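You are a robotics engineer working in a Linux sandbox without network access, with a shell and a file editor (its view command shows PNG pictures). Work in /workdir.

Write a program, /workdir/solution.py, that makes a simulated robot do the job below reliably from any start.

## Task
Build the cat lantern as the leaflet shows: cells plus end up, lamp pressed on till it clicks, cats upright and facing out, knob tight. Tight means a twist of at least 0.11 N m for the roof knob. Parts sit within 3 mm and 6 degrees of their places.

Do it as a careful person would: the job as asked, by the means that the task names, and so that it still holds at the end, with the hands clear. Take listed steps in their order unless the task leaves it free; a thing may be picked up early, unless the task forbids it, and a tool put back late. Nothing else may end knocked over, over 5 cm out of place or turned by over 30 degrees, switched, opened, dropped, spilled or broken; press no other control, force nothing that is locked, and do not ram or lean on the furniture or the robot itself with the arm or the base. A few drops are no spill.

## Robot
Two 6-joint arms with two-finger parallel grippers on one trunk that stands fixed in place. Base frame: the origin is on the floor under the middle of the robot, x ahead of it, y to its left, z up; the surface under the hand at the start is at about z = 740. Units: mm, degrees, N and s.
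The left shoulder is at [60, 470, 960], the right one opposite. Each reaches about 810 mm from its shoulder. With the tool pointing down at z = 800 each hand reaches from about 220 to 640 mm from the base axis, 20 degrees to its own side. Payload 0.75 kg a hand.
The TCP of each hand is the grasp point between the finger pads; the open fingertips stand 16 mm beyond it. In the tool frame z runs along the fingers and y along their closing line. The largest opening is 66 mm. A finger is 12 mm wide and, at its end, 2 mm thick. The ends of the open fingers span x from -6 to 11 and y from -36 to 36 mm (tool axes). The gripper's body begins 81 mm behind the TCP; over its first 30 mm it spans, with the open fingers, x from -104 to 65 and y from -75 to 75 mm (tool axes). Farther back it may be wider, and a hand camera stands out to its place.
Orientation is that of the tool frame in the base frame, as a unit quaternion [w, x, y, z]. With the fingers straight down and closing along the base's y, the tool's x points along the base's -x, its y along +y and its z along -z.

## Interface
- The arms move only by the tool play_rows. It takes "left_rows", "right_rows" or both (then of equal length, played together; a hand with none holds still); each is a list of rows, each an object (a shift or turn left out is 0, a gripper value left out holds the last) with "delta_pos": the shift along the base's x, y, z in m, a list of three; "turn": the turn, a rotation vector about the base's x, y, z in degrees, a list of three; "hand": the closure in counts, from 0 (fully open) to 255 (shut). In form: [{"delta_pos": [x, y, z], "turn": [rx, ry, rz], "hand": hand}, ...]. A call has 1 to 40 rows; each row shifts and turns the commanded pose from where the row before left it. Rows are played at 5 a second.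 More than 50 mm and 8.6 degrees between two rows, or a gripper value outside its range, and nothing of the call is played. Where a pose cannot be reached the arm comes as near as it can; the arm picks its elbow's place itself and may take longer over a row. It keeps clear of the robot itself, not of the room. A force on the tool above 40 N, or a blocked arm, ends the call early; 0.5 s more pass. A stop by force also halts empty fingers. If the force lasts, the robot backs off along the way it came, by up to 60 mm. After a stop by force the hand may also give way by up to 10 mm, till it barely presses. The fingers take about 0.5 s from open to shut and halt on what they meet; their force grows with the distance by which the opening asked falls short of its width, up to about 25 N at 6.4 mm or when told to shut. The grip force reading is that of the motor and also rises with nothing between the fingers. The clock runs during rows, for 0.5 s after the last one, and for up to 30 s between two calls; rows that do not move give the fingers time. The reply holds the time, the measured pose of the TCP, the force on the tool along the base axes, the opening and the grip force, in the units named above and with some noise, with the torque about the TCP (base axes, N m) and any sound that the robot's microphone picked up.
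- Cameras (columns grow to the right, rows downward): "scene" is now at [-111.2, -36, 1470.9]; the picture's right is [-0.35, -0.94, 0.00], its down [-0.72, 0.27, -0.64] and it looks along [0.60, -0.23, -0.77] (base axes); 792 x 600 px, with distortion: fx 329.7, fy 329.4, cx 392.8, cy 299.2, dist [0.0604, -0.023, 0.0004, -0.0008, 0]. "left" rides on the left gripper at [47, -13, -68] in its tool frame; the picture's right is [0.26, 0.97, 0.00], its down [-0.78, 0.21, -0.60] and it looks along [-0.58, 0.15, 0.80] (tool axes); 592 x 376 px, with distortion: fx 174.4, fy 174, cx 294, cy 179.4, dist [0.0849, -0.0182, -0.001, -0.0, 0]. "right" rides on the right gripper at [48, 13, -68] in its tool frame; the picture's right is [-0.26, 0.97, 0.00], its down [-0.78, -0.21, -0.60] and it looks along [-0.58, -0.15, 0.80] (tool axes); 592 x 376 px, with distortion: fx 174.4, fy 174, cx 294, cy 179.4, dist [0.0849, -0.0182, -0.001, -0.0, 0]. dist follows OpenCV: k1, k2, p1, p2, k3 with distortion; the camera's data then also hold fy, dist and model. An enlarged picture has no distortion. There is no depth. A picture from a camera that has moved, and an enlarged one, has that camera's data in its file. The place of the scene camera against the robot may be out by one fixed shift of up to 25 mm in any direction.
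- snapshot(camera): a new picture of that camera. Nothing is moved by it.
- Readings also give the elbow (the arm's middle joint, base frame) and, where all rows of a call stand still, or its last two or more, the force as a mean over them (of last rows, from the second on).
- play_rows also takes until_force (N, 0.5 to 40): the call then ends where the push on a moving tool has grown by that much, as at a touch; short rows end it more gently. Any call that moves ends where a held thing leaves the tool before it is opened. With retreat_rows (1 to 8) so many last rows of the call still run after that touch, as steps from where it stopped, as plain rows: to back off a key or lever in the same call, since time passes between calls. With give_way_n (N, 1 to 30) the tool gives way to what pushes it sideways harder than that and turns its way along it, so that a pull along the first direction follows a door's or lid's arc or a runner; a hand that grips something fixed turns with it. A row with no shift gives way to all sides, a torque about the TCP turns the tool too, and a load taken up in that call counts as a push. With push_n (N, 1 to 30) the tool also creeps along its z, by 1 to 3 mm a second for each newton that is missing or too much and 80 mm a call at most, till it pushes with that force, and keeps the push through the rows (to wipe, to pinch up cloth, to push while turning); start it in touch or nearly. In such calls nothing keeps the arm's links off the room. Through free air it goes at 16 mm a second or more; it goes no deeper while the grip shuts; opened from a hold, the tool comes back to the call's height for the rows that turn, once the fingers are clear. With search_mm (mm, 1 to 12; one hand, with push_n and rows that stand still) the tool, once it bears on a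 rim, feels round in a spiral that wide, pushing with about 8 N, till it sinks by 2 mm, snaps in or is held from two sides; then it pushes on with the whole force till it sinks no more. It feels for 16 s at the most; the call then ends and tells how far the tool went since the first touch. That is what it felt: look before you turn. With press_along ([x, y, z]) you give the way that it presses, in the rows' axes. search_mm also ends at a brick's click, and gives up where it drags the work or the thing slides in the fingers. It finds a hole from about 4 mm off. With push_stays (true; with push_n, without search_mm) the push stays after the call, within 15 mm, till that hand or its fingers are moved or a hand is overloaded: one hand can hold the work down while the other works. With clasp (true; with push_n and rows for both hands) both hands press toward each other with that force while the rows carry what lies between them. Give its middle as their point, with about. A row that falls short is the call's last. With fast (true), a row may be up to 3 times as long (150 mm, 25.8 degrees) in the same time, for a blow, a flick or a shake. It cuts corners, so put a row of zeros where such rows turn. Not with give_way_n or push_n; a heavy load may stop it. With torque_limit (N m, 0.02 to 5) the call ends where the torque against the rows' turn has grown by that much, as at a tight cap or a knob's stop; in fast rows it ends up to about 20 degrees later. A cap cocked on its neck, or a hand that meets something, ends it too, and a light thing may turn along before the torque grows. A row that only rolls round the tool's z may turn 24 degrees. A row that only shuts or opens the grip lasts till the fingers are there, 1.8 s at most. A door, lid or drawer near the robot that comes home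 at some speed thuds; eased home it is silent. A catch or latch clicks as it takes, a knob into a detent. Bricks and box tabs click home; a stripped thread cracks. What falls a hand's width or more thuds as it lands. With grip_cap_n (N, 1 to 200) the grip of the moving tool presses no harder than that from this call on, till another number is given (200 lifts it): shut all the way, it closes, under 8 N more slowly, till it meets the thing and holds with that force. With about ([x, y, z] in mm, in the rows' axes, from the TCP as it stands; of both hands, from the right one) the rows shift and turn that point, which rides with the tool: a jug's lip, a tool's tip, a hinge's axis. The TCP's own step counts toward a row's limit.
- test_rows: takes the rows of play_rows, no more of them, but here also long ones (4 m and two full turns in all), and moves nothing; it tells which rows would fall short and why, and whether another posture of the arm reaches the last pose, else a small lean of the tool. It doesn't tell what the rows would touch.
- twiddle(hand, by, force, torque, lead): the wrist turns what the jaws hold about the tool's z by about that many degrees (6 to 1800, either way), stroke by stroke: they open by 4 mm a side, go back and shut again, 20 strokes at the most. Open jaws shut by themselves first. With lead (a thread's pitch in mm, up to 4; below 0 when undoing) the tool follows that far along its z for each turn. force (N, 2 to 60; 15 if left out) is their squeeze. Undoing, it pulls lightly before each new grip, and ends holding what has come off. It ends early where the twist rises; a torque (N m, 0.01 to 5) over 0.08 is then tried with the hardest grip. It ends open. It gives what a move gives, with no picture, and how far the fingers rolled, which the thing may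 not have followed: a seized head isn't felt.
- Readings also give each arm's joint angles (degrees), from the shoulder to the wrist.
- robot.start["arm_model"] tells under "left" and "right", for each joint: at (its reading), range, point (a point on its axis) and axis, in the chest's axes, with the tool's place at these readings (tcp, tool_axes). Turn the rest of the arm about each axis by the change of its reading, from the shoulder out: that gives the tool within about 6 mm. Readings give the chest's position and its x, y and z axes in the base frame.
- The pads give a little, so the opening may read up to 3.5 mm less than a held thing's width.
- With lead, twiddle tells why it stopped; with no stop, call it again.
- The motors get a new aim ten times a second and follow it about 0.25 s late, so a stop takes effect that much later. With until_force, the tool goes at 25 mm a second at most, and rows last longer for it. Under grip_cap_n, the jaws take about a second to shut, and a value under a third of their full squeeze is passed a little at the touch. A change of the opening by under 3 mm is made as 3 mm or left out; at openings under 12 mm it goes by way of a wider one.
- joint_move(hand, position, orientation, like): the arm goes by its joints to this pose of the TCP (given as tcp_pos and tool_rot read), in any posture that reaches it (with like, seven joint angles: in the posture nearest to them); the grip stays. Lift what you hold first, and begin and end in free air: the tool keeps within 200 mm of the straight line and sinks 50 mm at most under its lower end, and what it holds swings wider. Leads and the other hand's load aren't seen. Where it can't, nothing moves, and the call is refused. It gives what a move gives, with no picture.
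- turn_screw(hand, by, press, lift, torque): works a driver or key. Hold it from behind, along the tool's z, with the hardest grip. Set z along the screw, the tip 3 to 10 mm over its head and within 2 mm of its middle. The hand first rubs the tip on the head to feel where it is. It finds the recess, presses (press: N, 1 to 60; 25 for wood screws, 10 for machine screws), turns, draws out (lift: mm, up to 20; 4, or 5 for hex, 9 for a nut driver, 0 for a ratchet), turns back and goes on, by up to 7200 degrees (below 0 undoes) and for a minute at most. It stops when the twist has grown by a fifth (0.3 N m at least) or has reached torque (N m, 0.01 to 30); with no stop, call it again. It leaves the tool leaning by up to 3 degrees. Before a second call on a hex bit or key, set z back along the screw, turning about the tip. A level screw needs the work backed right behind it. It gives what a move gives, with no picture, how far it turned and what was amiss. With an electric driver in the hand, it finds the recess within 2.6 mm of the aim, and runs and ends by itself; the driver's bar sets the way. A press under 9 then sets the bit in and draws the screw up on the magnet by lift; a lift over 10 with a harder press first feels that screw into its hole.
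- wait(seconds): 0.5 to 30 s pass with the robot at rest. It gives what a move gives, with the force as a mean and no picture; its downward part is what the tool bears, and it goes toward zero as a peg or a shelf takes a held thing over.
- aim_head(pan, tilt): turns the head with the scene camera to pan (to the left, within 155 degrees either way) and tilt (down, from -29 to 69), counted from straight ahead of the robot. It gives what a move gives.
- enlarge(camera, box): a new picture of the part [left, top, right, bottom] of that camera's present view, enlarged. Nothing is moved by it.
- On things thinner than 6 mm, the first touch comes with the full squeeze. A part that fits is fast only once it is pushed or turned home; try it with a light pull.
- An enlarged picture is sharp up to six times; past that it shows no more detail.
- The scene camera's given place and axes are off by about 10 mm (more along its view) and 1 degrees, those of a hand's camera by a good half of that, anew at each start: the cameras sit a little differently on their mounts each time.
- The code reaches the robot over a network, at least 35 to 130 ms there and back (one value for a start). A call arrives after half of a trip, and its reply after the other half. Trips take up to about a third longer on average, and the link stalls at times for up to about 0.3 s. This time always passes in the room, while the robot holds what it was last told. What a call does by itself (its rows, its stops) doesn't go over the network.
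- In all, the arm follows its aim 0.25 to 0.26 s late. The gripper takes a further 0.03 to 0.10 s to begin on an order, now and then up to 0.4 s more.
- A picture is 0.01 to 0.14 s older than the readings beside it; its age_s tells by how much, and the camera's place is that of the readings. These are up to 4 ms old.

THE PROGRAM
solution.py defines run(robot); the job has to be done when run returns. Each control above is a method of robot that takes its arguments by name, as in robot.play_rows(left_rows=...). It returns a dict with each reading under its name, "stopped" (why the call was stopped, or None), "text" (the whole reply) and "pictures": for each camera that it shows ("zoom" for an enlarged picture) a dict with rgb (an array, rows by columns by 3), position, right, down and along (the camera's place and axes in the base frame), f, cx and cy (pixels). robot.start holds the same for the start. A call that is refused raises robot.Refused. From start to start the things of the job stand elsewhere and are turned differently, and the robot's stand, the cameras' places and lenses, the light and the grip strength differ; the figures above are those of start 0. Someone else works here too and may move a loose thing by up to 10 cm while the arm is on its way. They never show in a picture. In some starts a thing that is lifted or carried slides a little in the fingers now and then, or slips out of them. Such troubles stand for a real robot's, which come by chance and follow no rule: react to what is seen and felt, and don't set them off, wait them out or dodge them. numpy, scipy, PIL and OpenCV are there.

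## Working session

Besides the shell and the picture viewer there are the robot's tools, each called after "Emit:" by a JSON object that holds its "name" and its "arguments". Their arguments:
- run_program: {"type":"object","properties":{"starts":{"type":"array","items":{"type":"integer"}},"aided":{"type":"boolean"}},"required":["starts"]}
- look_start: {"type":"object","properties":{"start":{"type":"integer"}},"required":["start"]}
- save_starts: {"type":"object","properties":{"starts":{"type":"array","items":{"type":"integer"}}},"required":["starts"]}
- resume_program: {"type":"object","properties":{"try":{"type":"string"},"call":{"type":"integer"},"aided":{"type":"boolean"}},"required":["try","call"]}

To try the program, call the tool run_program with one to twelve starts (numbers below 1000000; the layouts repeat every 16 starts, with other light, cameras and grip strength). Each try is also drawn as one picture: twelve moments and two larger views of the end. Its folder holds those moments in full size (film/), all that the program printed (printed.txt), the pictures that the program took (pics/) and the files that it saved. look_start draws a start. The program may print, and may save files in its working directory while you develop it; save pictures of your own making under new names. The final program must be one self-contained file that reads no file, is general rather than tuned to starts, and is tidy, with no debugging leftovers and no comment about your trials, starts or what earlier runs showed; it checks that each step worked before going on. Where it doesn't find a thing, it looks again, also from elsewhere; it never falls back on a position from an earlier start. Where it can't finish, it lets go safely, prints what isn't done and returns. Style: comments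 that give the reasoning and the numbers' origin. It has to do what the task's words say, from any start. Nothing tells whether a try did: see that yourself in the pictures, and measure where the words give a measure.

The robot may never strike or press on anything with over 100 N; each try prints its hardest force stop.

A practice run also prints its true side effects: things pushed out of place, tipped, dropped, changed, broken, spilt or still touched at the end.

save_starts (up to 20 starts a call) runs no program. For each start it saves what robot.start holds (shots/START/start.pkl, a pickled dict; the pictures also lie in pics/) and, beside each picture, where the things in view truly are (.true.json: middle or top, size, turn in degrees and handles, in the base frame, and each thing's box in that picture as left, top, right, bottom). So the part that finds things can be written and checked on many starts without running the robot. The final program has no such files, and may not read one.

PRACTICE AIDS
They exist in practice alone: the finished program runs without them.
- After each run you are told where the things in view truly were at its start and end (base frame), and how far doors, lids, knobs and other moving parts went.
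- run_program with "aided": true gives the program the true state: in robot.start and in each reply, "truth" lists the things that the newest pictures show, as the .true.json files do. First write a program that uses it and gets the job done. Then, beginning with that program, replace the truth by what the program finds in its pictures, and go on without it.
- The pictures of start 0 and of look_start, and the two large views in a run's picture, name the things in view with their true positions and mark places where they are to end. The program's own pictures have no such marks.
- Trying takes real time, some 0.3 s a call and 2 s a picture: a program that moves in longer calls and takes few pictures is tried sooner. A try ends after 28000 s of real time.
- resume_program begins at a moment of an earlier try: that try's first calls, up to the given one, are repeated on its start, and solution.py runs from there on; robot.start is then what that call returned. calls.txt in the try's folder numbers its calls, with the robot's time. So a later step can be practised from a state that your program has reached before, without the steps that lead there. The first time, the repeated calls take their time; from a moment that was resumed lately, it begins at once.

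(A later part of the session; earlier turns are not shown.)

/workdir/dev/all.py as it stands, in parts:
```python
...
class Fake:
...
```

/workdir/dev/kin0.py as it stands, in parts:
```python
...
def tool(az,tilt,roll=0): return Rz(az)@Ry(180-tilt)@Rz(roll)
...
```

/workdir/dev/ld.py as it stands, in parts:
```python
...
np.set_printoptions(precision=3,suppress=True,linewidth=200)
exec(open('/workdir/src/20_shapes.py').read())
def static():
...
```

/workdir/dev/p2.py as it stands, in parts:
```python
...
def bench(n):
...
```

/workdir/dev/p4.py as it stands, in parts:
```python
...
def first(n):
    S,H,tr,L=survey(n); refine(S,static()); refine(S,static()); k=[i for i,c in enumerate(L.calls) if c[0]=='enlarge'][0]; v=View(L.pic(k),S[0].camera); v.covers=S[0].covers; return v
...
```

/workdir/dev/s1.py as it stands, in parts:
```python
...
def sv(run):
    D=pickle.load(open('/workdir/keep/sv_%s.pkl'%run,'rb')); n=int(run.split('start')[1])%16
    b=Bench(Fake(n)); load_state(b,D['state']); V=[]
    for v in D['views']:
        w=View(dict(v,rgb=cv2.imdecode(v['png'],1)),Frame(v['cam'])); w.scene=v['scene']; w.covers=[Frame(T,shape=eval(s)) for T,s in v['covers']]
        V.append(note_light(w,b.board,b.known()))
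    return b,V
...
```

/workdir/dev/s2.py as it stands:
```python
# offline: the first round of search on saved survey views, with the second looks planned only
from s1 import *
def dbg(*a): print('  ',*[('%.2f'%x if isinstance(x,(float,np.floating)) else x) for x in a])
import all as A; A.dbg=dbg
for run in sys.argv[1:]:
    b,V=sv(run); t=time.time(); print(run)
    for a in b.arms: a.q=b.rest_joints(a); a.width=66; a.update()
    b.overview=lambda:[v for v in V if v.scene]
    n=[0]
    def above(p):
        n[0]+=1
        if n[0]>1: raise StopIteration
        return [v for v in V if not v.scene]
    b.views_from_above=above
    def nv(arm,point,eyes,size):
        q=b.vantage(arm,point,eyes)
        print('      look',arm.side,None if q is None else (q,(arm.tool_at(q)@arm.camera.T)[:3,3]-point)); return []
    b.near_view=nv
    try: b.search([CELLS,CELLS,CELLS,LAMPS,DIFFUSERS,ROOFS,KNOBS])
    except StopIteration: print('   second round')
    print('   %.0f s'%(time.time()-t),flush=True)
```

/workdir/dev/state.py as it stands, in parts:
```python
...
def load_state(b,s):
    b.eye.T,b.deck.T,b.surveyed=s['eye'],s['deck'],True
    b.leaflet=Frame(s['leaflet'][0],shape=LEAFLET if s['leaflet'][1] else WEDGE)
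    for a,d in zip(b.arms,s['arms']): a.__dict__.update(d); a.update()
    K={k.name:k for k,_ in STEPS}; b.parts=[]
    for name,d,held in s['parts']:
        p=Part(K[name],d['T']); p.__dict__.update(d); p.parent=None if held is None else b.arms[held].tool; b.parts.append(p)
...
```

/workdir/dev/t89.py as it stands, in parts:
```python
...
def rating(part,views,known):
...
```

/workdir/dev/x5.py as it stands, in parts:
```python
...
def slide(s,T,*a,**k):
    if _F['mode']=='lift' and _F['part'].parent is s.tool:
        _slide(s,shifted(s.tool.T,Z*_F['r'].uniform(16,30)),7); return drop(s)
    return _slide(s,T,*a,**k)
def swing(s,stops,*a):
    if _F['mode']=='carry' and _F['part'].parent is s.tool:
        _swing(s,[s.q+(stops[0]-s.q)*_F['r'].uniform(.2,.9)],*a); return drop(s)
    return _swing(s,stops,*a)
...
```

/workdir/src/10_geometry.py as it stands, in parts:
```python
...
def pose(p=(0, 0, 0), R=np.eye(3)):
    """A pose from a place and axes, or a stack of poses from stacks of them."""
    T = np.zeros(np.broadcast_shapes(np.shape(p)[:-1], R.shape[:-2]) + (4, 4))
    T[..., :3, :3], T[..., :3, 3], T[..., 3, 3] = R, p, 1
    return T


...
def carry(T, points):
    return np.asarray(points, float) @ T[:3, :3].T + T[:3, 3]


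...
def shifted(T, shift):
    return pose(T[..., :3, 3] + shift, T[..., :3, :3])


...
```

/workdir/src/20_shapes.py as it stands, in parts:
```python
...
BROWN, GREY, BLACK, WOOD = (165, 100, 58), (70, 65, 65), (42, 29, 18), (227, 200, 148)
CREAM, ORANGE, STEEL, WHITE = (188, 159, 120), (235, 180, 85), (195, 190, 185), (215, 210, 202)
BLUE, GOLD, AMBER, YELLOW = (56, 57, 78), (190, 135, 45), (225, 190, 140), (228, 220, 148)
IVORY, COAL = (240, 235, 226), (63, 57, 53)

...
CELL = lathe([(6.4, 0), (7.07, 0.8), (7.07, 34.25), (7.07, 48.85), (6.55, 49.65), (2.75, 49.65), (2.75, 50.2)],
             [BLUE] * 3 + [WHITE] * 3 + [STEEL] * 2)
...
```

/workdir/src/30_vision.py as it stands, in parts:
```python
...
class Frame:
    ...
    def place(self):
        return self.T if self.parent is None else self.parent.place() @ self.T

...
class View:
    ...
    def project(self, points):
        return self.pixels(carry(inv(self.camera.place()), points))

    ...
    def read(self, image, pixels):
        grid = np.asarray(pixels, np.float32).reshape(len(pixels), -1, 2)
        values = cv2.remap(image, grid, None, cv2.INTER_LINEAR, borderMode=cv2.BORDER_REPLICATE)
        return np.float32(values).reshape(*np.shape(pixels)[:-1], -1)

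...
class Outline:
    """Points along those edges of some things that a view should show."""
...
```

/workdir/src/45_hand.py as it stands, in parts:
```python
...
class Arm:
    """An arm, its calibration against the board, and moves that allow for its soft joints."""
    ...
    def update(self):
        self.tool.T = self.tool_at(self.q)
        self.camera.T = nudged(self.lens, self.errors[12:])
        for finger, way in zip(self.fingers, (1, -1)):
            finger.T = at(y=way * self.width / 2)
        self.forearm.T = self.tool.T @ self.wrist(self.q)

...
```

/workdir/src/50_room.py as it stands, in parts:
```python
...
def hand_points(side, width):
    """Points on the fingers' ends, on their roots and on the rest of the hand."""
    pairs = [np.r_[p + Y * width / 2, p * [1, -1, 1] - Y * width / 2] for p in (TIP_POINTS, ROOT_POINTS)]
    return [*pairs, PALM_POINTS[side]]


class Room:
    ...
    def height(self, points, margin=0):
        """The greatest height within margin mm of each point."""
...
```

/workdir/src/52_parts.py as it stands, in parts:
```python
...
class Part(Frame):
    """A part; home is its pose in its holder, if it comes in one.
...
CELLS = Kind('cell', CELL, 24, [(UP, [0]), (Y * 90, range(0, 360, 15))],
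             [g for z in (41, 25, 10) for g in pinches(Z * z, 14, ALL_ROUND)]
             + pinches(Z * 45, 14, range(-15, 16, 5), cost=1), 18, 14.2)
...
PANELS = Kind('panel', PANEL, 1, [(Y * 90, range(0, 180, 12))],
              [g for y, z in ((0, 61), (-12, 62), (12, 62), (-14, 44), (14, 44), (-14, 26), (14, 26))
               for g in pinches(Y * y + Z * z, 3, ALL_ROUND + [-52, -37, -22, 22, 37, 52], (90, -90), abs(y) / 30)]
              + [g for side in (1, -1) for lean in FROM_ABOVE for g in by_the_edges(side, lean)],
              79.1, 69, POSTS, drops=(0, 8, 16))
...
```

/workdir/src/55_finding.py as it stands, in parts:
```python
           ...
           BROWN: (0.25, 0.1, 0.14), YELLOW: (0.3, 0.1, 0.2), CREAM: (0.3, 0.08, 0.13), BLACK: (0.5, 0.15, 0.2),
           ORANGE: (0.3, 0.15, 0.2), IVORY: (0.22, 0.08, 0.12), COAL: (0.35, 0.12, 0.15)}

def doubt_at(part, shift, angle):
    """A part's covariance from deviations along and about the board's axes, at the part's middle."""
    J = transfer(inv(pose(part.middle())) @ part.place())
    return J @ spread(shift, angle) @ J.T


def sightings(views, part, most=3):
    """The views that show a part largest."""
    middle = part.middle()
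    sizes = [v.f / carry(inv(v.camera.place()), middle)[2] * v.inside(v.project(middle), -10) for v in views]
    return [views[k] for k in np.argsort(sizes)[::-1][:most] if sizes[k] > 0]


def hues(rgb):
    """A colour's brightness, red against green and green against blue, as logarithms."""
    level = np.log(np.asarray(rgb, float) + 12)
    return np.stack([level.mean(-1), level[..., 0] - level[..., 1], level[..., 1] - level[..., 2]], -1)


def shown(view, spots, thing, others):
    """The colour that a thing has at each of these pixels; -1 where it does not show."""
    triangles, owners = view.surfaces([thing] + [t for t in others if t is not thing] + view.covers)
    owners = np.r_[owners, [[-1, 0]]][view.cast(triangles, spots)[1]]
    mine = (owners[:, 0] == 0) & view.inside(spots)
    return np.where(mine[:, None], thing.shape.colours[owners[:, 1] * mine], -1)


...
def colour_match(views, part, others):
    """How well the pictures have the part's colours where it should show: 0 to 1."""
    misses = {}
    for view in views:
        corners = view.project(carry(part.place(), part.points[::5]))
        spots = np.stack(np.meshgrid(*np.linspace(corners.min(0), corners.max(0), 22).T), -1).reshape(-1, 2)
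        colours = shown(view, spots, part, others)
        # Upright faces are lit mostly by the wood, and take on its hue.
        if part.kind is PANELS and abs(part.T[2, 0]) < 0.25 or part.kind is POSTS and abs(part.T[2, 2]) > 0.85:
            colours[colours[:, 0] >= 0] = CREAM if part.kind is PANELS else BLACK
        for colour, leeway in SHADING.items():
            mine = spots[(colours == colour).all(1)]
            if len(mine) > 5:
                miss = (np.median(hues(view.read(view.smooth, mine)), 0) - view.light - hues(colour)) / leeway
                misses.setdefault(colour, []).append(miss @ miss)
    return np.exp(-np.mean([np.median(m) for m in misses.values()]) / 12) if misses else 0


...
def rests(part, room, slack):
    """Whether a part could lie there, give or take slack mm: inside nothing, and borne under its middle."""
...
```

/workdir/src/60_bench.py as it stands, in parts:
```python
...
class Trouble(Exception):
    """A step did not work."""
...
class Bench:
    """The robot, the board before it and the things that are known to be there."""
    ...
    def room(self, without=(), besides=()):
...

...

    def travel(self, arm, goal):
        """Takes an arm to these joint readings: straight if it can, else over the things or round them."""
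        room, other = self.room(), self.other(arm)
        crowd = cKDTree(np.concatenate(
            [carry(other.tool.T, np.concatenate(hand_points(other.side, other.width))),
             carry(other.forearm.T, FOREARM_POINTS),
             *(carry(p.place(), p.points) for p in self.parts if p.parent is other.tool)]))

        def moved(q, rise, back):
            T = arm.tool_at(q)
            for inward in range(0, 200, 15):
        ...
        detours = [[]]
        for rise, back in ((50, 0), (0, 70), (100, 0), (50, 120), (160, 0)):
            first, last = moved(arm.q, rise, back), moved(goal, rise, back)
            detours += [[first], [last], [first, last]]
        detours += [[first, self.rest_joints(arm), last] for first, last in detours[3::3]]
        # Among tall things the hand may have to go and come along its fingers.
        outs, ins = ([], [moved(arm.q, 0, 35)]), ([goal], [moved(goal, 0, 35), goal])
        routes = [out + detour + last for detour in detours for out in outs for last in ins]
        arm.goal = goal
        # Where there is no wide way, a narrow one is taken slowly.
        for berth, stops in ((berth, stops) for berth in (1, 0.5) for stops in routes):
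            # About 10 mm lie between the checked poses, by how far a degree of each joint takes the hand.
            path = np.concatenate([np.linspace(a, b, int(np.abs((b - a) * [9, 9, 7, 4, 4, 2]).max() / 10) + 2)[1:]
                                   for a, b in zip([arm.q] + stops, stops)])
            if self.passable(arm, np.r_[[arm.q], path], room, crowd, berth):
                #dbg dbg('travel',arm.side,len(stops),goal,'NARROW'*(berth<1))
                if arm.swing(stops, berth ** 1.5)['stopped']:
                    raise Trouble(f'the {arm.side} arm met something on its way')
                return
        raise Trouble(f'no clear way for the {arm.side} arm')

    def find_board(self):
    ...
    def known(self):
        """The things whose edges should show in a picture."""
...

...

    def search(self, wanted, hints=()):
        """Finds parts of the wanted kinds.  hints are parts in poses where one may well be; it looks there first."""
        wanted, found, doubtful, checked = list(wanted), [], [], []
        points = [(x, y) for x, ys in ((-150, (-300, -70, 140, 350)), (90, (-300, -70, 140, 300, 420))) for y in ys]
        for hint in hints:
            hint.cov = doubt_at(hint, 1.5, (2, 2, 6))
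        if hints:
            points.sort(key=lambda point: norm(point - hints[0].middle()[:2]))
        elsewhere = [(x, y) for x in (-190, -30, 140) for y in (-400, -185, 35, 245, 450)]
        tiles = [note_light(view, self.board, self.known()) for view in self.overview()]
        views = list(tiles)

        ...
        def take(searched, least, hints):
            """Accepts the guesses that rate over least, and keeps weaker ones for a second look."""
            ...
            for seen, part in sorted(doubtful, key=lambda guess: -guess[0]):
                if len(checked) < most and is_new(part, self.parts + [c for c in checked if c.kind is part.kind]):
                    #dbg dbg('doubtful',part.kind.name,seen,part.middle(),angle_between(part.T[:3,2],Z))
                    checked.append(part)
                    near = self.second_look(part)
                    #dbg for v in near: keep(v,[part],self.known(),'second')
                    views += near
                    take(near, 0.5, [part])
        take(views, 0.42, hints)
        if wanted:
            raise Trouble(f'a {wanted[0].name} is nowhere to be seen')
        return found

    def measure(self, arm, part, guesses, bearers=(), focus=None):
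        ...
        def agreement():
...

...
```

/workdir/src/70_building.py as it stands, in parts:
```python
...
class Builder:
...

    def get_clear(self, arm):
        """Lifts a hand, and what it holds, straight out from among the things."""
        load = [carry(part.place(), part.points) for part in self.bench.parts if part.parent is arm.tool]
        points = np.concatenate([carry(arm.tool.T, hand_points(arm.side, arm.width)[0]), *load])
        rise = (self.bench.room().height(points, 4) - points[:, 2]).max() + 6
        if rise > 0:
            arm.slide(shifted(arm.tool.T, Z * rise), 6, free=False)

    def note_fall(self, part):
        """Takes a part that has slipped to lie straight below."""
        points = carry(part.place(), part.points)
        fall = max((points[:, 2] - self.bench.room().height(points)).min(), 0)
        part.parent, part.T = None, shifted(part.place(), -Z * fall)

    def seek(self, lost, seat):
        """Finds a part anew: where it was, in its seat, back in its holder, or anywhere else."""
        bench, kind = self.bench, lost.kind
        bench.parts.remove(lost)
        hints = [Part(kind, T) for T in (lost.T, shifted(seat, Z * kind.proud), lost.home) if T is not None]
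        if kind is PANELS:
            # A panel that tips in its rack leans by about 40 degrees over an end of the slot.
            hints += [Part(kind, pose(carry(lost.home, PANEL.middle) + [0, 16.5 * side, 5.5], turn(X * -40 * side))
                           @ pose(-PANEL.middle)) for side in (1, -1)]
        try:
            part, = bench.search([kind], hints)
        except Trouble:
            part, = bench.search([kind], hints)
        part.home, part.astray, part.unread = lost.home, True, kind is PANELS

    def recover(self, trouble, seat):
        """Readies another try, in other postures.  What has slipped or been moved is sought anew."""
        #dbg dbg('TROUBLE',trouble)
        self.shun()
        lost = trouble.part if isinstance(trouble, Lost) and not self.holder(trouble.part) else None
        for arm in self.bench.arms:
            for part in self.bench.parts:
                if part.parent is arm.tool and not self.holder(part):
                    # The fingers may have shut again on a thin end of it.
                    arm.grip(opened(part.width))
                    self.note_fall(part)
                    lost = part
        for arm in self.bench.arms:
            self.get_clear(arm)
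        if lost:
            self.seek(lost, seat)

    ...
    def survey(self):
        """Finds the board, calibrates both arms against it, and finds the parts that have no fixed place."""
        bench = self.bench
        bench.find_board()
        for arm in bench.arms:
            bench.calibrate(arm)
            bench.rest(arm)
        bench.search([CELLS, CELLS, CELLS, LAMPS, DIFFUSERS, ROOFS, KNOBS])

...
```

```bash
cd /workdir/dev && cat > s8.py <<'EOF'
from s1 import *
import all as A
rows={0:[],1:[]}
for f in sorted(glob.glob('/workdir/keep/sv_*.pkl')):
    run=f.split('sv_')[1][:-4]; b,V=sv(run); known=b.known()
    for line in open('/workdir/runs/%s/out.txt'%run):
        m=re.search(r'found cell (\S+) \[(.*)\] (\S+)',line)
        if not m or float(line.split()[0])>260: continue
        c=np.array(m[2].split(),float); t=float(m[3]); best=(0,)
        for R in (CELLS.rests[1:] if t>45 else CELLS.rests[:1]):
            p=Part(CELLS,pose(c,R)@pose(-CELL.middle)); vs=sightings(V,p)
            s=np.mean([a for v in vs for a in Outline(v,[p],known).agreement()])*colour_match(vs,p,known)
            if s>best[0]: best=(s,p)
        p=best[1]; p.cov=doubt_at(p,1,5); vs=sightings(V,p); r=rating(p,vs,known); out=[]
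        for v in vs:
            corners = v.project(carry(p.place(), p.points[::5]))
            spots = np.stack(np.meshgrid(*np.linspace(corners.min(0), corners.max(0), 22).T), -1).reshape(-1, 2)
            col = shown(v, spots, p, known); m=spots[(col[:,2]>col[:,0]+10)]
            if len(m)>5: h=np.median(hues(v.read(v.smooth,m)),0)-v.light; rows[t>45].append(h); out.append(h)
        if t>45: print(run,c,'%.2f'%r,np.array(p.note),*out)
for k in rows:
    a=np.array(rows[k]); m=np.median(a,0); lv=m[0]+np.array([2*m[1]+m[2],m[2]-m[1],-m[1]-2*m[2]])/3
    print(k,len(a),m,a.std(0),np.exp(lv)-12,hues(BLUE))
EOF
timeout 560 python s8.py
```

```text
018_start39 [-160.86  170.39   -6.97] 0.59 [  0.81 200.     0.88] [ 4.84 -0.24 -0.6 ] [ 4.83 -0.26 -0.63] [ 4.31 -0.11 -0.55]
018_start40 [-40.92 397.67  -6.91] 0.55 [  0.74 215.     0.88] [ 4.74 -0.26 -0.66] [ 4.73 -0.26 -0.65] [ 4.83 -0.09 -0.49]
018_start40 [-160.95   17.44   -5.97] 0.51 [  0.7  222.     0.86] [ 4.76 -0.28 -0.64] [ 4.91 -0.14 -0.5 ] [ 5.08 -0.11 -0.41]
019_start49 [-132.17  395.73   -6.84] 0.60 [  0.78 199.     0.93] [ 4.73 -0.23 -0.54] [ 4.82 -0.11 -0.47] [ 4.28 -0.07 -0.57]
019_start50 [-94.1  395.52  -6.78] 0.59 [  0.83 170.     0.87] [ 4.77 -0.24 -0.65] [ 4.74 -0.24 -0.64] [ 4.29 -0.02 -0.48]
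019_start51 [-162.45  362.15   -6.47] 0.57 [  0.77 206.     0.89] [ 4.83 -0.27 -0.65] [ 4.67 -0.13 -0.45] [ 4.92 -0.17 -0.53]
019_start57 [-161.98  134.89   -6.62] 0.55 [  0.78 165.     0.88] [ 4.82 -0.12 -0.5 ] [ 4.85 -0.07 -0.5 ] [ 4.82 -0.23 -0.55]
019_start59 [-161.14  178.45   -6.83] 0.50 [  0.7  183.     0.87] [ 4.79 -0.26 -0.63] [ 4.81 -0.26 -0.63] [ 4.4  -0.05 -0.26]
019_start59 [-169.06  177.46    6.93] 0.45 [  0.6  225.     0.88] [ 4.77 -0.25 -0.62] [ 4.78 -0.25 -0.63] [ 4.97 -0.1  -0.46]
019_start62 [-42.43 395.1   -7.02] 0.60 [  0.81 186.     0.91] [ 4.76 -0.21 -0.58] [ 4.79 -0.21 -0.56] [ 4.81 -0.08 -0.46]
0 112 [ 4.11  0.19 -0.2 ] [0.2  0.09 0.18] [52.7  41.44 53.56] [ 4.32 -0.01 -0.27]
1 30 [ 4.79 -0.21 -0.56] [0.18 0.08 0.09] [ 75.04  95.33 175.48] [ 4.32 -0.01 -0.27]
```

```bash
cd /workdir && python - <<'EOF'
def sub(f,a,b):
    f='src/'+f; s=open(f).read(); assert s.count(a)==1,(f,a,s.count(a)); open(f,'w').write(s.replace(a,b))
sub('20_shapes.py','IVORY, COAL = (240, 235, 226), (63, 57, 53)','IVORY, COAL, AZURE = (240, 235, 226), (63, 57, 53), (75, 95, 175)')
F='55_finding.py'
sub(F,'COAL: (0.35, 0.12, 0.15)}','COAL: (0.35, 0.12, 0.15), AZURE: (0.45, 0.2, 0.25)}')
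sub(F,'''            colours[colours[:, 0] >= 0] = CREAM if part.kind is PANELS else BLACK
''','''            colours[colours[:, 0] >= 0] = CREAM if part.kind is PANELS else BLACK
        # A cell that lies mirrors the light from above instead.
        if part.kind is CELLS and abs(part.T[2, 2]) < 0.5:
            colours[(colours == BLUE).all(1)] = AZURE
''')
M='60_bench.py'
sub(M,'''    def travel(self, arm, goal):
        """Takes an arm to these joint readings: straight if it can, else over the things or round them."""
''','''    def route(self, arm, goal):
        """The stops and the pace of a way to these joint readings: straight, over the things or round them."""
''')
sub(M,'''        arm.goal = goal
        # Where there''','''        # Where there''')
sub(M,'''                if arm.swing(stops, berth ** 1.5)['stopped']:
                    raise Trouble(f'the {arm.side} arm met something on its way')
                return
        raise Trouble(f'no clear way for the {arm.side} arm')
''','''                return stops, berth ** 1.5
        return None

    def get_clear(self, arm):
        """Lifts a hand, and what it holds, straight out from among the things."""
        load = [carry(part.place(), part.points) for part in self.parts if part.parent is arm.tool]
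        points = np.concatenate([carry(arm.tool.T, hand_points(arm.side, arm.width)[0]), *load])
        rise = (self.room().height(points, 12) - points[:, 2]).max() + 8
        #dbg if rise>0: dbg('GET CLEAR',arm.side,rise)
        if rise > 0:
            arm.slide(shifted(arm.tool.T, Z * rise), 6, free=False)

    def travel(self, arm, goal):
        """Takes an arm to these joint readings.  A hand that is hemmed in rises first."""
        arm.goal, way = goal, self.route(arm, goal)
        if way is None:
            self.get_clear(arm)
            way = self.route(arm, goal)
        if way is None:
            raise Trouble(f'no clear way for the {arm.side} arm')
        if arm.swing(*way)['stopped']:
            raise Trouble(f'the {arm.side} arm met something on its way')
''')
sub(M,'''    def search(self, wanted, hints=()):
        """Finds parts of the wanted kinds.  hints are parts in poses where one may well be; it looks there first."""
        wanted, found, doubtful, checked = list(wanted), [], [], []
''','''    def search(self, wanted, hints):
        """Looks for parts of the wanted kinds, first at the hints.  Returns those found, and strikes them off."""
        found, doubtful, checked = [], [], []
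''')
sub(M,'''        take(views, 0.42, hints)
        if wanted:
            raise Trouble(f'a {wanted[0].name} is nowhere to be seen')
        return found
''','''        take(views, 0.42, [*hints, *checked])
        return found

    def find(self, kinds, hints=()):
        """Finds a part for each of these kinds.  hints are parts in poses where one may well be."""
        wanted, found = list(kinds), []
        # A thing that is moved during a search shows in two places, and is only found by the next.
        for _ in range(2):
            found += self.search(wanted, hints)
            if not wanted:
                return found
        raise Trouble(f'a {wanted[0].name} is nowhere to be seen')
''')
B='70_building.py'
s=open('src/'+B).read(); a=s.index('    def get_clear'); b=s.index('    def note_fall'); open('src/'+B,'w').write(s[:a]+s[b:])
sub(B,'            self.get_clear(arm)\n','            self.bench.get_clear(arm)\n')
sub(B,'''        try:
            part, = bench.search([kind], hints)
        except Trouble:
            part, = bench.search([kind], hints)
''','''        part, = bench.find([kind], hints)
''')
sub(B,'bench.search([CELLS','bench.find([CELLS')
EOF
cd dev; cat > t84b.py <<'EOF'
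exec(open('all.py').read()); exec(open('state.py').read())
def dbg(*a): print(*a)
S,goal=pickle.load(open('/tmp/s84.pkl','rb')); b=Bench(Fake(4)); load_state(b,S); arm=b.arms[1]
def follow(s,path,free=True,push=0,**k):
    s.q=np.array(path[-1]); s.update(); print('  moved',len(path),s.q,s.tool.T[:3,3]); return {'stopped':None}
Arm.follow=follow
b.travel(arm,goal)
EOF
python t84b.py; timeout 500 python s2.py 019_start57 019_start59 018_start40 019_start52 2>&1 | cut -c1-150
```

```text
GET CLEAR left 61.50772901627552
  moved 12 [-22.27  56.73  30.9    3.36  88.75 -20.04] [125.49 335.77 135.08]
travel left 3 [-56.21  45.42  63.27   1.2   67.61   3.94] 
  moved 17 [-56.21  45.42  63.27   1.2   67.61   3.94] [-120.49   91.57   81.38]
019_start57
Traceback (most recent call last):
  File "/workdir/dev/s2.py", line 19, in <module>
    try: b.search([CELLS,CELLS,CELLS,LAMPS,DIFFUSERS,ROOFS,KNOBS])
         ~~~~~~~~^^^^^^^^^^^^^^^^^^^^^^^^^^^^^^^^^^^^^^^^^^^^^^^^^
TypeError: Bench.search() missing 1 required positional argument: 'hints'
```

```bash
cd /workdir/dev; sed -i 's/b.search(\[CELLS/b.find([CELLS/' s2.py; grep -ln "\.search(" *.py; (timeout 550 python s2.py 019_start57 019_start59 018_start40 019_start52 019_start49 > /tmp/a.txt 2>&1 &); timeout 550 python s2.py 019_start50 019_start51 018_start39 019_start62 018_start42 2>&1 | grep -E "start|cell|doubt|second" | cut -c1-150; sleep 10; grep -E "start|cell|doubt|second" /tmp/a.txt | cut -c1-150
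```

```text
pv.py
s3.py
s8.py
slides.py
019_start50
   found cell 0.71 [-60.41 223.81  25.48] 0.15
   found cell 0.69 [-48.93 302.89  24.95] 0.13
   found cell 0.63 [-94.13 395.24  -6.63] 89.02
019_start51
   found cell 0.69 [-105.01  343.77   25.06] 0.26
   found cell 0.65 [-36.99 269.85  25.03] 0.12
   found cell 0.60 [-162.42  362.25   -6.49] 89.00
018_start39
   found cell 0.68 [-115.23  377.81   11.38] 0.28
   found cell 0.61 [-41.93 282.93  25.07] 0.07
   found cell 0.58 [-161.16  170.43   -6.89] 88.78
   doubtful roof 0.54 [ -84.46 -190.14   26.79] 0.43
   doubtful knob 0.53 [-118.12  -54.77   13.58] 0.16
019_start62
   found cell 0.71 [-128.21  241.12   25.52] 0.22
   found cell 0.63 [-42.37 394.76  -6.92] 90.51
   found cell 0.62 [-129.04  301.01   25.15] 0.27
018_start42
   found cell 0.68 [-106.06  238.78   25.21] 0.11
   found cell 0.64 [-40.87 346.81  25.02] 0.18
   found cell 0.60 [-103.37   90.88   25.5 ] 0.20
   doubtful diffuser 0.50 [-124.94  -18.89    9.02] 0.05
019_start57
   doubtful cell 0.55 [-162.22  134.94   -6.68] 89.08
   found cell 0.57 [-162.24  134.96   -6.56] 89.16
   doubtful roof 0.54 [-106.04 -288.55   30.46] 0.31
   doubtful cell 0.52 [-71.94 234.94  25.17] 0.11
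   found cell 0.54 [-71.94 234.94  25.19] 0.15
   doubtful cell 0.49 [-47.03 288.96  25.12] 0.05
   doubtful cell 0.21 [150.98 137.94  -6.85] 88.65
   second round
019_start59
   doubtful cell 0.56 [133.13 260.97  25.2 ] 0.14
   found cell 0.55 [133.09 260.94  25.26] 0.20
   doubtful cell 0.52 [-161.54  178.37   -6.74] 88.64
   doubtful cell 0.50 [134.15 320.    25.14] 0.14
   doubtful cell 0.37 [  -9.71 -392.48   -7.07] 94.37
   doubtful cell 0.21 [160.4  155.    -6.98] 89.16
   second round
018_start40
   found cell 0.70 [-67.05 313.7   25.24] 0.12
   found cell 0.59 [-40.82 397.51  -6.85] 90.31
   found cell 0.56 [-161.01   17.78   -6.23] 87.44
```

```bash
cd /workdir && ls && wc -l src/*
```

```text
build.py
dev
endsheet.py
keep
lg.sh
mont.py
old
ov.py
pics
rep.py
runs
shots
show_truth.py
solution.py
src
start0
   175 src/10_geometry.py
    68 src/20_shapes.py
    25 src/25_gripper.py
   276 src/30_vision.py
    73 src/35_plan_view.py
    63 src/40_arm.py
   225 src/45_hand.py
    64 src/50_room.py
    98 src/52_parts.py
   253 src/55_finding.py
   420 src/60_bench.py
   252 src/65_planning.py
   495 src/70_building.py
  2487 total
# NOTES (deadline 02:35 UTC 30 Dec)
Leaflet order: base(already in nest), 3 cells, lamp (click), diffuser, 6 posts (keyed), 6 panels (cat out), top frame, roof, knob.
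shots/N (0..15) saved starts; show_truth.py prints them. mont.py out cols scale files = montage.
Truth lists max 16 things in view. Lying cells: layouts 1,2,3,7,8,9,11,14; diffuser upside down: 1, on side: 3; knob lying: 4; cells unseen at start: 4, 11.
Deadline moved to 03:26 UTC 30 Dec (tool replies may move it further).
Sim cost: ~0.55 s real per sim s, pic 0.4-0.8 s, starts run one after another (+10 s each). run_program output is long: keep prints short (read printed.txt instead).
Hidden cells in 4, 11 stand behind the last panel row. Arm = ViperX300 (ALOHA2): L 305.85/300/199.7. Unreachable row => commanded pose is reset to what was reached.
post00 (nearest/rightmost post) per layout: 0:(382,42) 1:(482,-8) 2:(482,42) 3:(432,92) 4:(482,42) 5:(382,-58) 6:(482,-8) 7:(432,-108) 8:(432,42) 9:(382,-58) 10:(382,92) 11:(432,-8) 12:(432,92) 13:(432,-8) 14:(482,-58) 15:(432,92)
=> tilted grasps and hand-to-hand passing are needed (panels out of right arm's reach, lantern partly out of left's).
dev/k.py = exploration helper (B, goq, fk, ik, tool(az,tilt,roll), zoom). runs/004_start5 = close-ups of base, posts, frame, roof, panel (log.pkl has pics).
Joint readings: right = my q; left = my q with joints 1,4,6 negated. Posts: 3-fold symmetric, roundish, 3 grooves, conical pin on top; sockets truncated triangles.
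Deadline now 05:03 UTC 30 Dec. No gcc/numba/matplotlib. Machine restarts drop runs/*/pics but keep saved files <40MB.
Plan: src/*.py concatenated by build.py into solution.py. World frame = lantern base centre on board top. Model-based edge fitting (meshes), online arm calibration.
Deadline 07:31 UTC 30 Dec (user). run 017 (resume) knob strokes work
run 018 (32..46 subset): 32,39,40,42 BUILT; 36 knob blocked; 7 of 12 'simulator could not run' (died in search step; memory?). 5 parallel = 87 min. used starts 32-37,39,40,42,43,45,46
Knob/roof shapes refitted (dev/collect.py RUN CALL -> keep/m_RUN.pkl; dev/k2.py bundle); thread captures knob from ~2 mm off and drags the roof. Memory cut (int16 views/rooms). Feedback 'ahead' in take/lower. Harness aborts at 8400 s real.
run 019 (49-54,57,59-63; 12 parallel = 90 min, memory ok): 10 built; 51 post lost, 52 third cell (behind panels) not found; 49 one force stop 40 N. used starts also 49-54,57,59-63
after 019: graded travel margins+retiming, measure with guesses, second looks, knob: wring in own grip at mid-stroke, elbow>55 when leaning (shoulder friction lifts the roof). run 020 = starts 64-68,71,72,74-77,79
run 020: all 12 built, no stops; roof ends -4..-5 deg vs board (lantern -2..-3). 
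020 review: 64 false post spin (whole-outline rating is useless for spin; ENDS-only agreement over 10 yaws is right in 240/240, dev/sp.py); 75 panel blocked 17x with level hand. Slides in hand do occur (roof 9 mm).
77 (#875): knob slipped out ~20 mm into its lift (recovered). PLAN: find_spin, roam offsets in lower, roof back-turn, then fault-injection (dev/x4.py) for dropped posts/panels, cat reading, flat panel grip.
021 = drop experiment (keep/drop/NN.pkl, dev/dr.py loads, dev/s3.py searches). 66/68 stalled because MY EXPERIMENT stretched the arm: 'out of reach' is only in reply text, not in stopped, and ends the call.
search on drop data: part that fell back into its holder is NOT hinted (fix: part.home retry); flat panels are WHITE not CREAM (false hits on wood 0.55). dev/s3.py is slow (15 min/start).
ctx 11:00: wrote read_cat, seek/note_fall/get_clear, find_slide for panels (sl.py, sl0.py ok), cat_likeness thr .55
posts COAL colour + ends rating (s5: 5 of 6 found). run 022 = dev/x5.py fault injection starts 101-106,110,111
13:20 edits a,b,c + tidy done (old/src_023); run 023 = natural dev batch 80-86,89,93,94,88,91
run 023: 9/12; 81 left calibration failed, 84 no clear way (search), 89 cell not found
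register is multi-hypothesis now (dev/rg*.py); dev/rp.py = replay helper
```

```bash
cd /workdir && cat build.py && cat lg.sh && ls runs | tail -30 && ls dev old
```

```text
import glob,sys,re,pickle,base64,zlib
# build.py                             -> final solution.py
# build.py dev [file.py] [RUN:CALL]... -> with the logging harness, an experiment, and states for resume_program
src='\n\n'.join(open(f).read() for f in sorted(glob.glob('/workdir/src/*.py')))
if len(sys.argv)>1:
    src=re.sub(r'(?m)^(\s*)#dbg ',r'\1',src)
    src+=open('/workdir/dev/state.py').read()+'\nSKIP=[]\n'; S={}
    for f in sys.argv[2:]:
        if ':' not in f: src+='\n'+open(f).read(); continue
        run,call=f.split(':'); d='/workdir/runs/'+run
        r=[x[2] for x in pickle.load(open(d+'/log.pkl','rb'))[:int(call)+1] if 't' in x[2]][-1]
        S[round(r['t'],1)]=pickle.load(open(d+'/states.pkl','rb'))[int(call)]
    src+='\nSTATES=pickle.loads(zlib.decompress(base64.b64decode(%r)))\n'%base64.b64encode(zlib.compress(pickle.dumps(S)))
    src+=open('/workdir/dev/harness.py').read()
else:
    src=re.sub(r'(?m)^\s*#dbg .*\n','',src)
compile(src,'solution.py','exec')
open('/workdir/solution.py','w').write(src); print(len(src.split('\n')),'lines')
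#!/bin/bash
# lg.sh RUN [from to] : compact log
grep -v -E "  tool |travel|reached|  cal |surprise|  board " runs/$1*/out.txt | awk -v a=${2:-0} -v b=${3:-99999} '{n=substr($2,2)+0; if(n>=a&&n<=b)print}' | sed -E 's/ +/ /g; s/\[ /[/g' | cut -c1-170
020_start77
020_start79
021_start64
021_start65
021_start66
021_start67
021_start68
021_start71
021_start72
021_start74
022_start101
022_start102
022_start103
022_start104
022_start105
022_start106
022_start110
022_start111
023_start80
023_start81
023_start82
023_start83
023_start84
023_start85
023_start86
023_start88
023_start89
023_start91
023_start93
023_start94
dev:
a1.py
a2.py
a3.py
a4.py
a5.py
a6.py
all.py
arms.pkl
b1.py
b2.py
b3.py
b4.py
b5.py
b6.py
b7.py
b8.py
bund.py
bundle.py
c1.py
c2.py
c3.py
cal.pkl
cams.pkl
collect.py
cols.pkl
d1.py
d1a.txt
d1b.txt
d2.py
d3.py
d4.py
dr.py
e0.py
e1.py
e2.py
harness.py
j1.pkl
j1.py
j2.py
j3.py
j4.py
j5.py
j6.py
k.py
k1.py
k2.py
k3.py
k4.py
kin0.py
lab0.pkl
lab1.pkl
lab10.pkl
lab11.pkl
lab12.pkl
lab13.pkl
lab14.pkl
lab15.pkl
lab2.pkl
lab3.pkl
lab4.pkl
lab5.pkl
lab6.pkl
lab7.pkl
lab8.pkl
lab9.pkl
ld.py
m1.py
m2.py
m3.py
meas.py
p1.pkl
p2.py
p2a.txt
p2b.txt
p3.py
p4.py
p5.py
pa.txt
pb.txt
pm.py
pv.py
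replay.py
rg.py
rg2.py
rg3.py
rp.py
s1.py
s2.py
s3.py
s4.py
s5.py
s6.py
s7.py
s8.py
sl.py
sl0.py
slides.py
sp.py
sp2.py
state.py
sv.py
sz.py
t84.py
t84b.py
t89.py
x0.py
x1.py
x2.py
x3.py
x4.py
x5.py

old:
lab
src_013
src_018
src_019
src_019b
src_020
src_021
src_022a
src_022b
src_023
```

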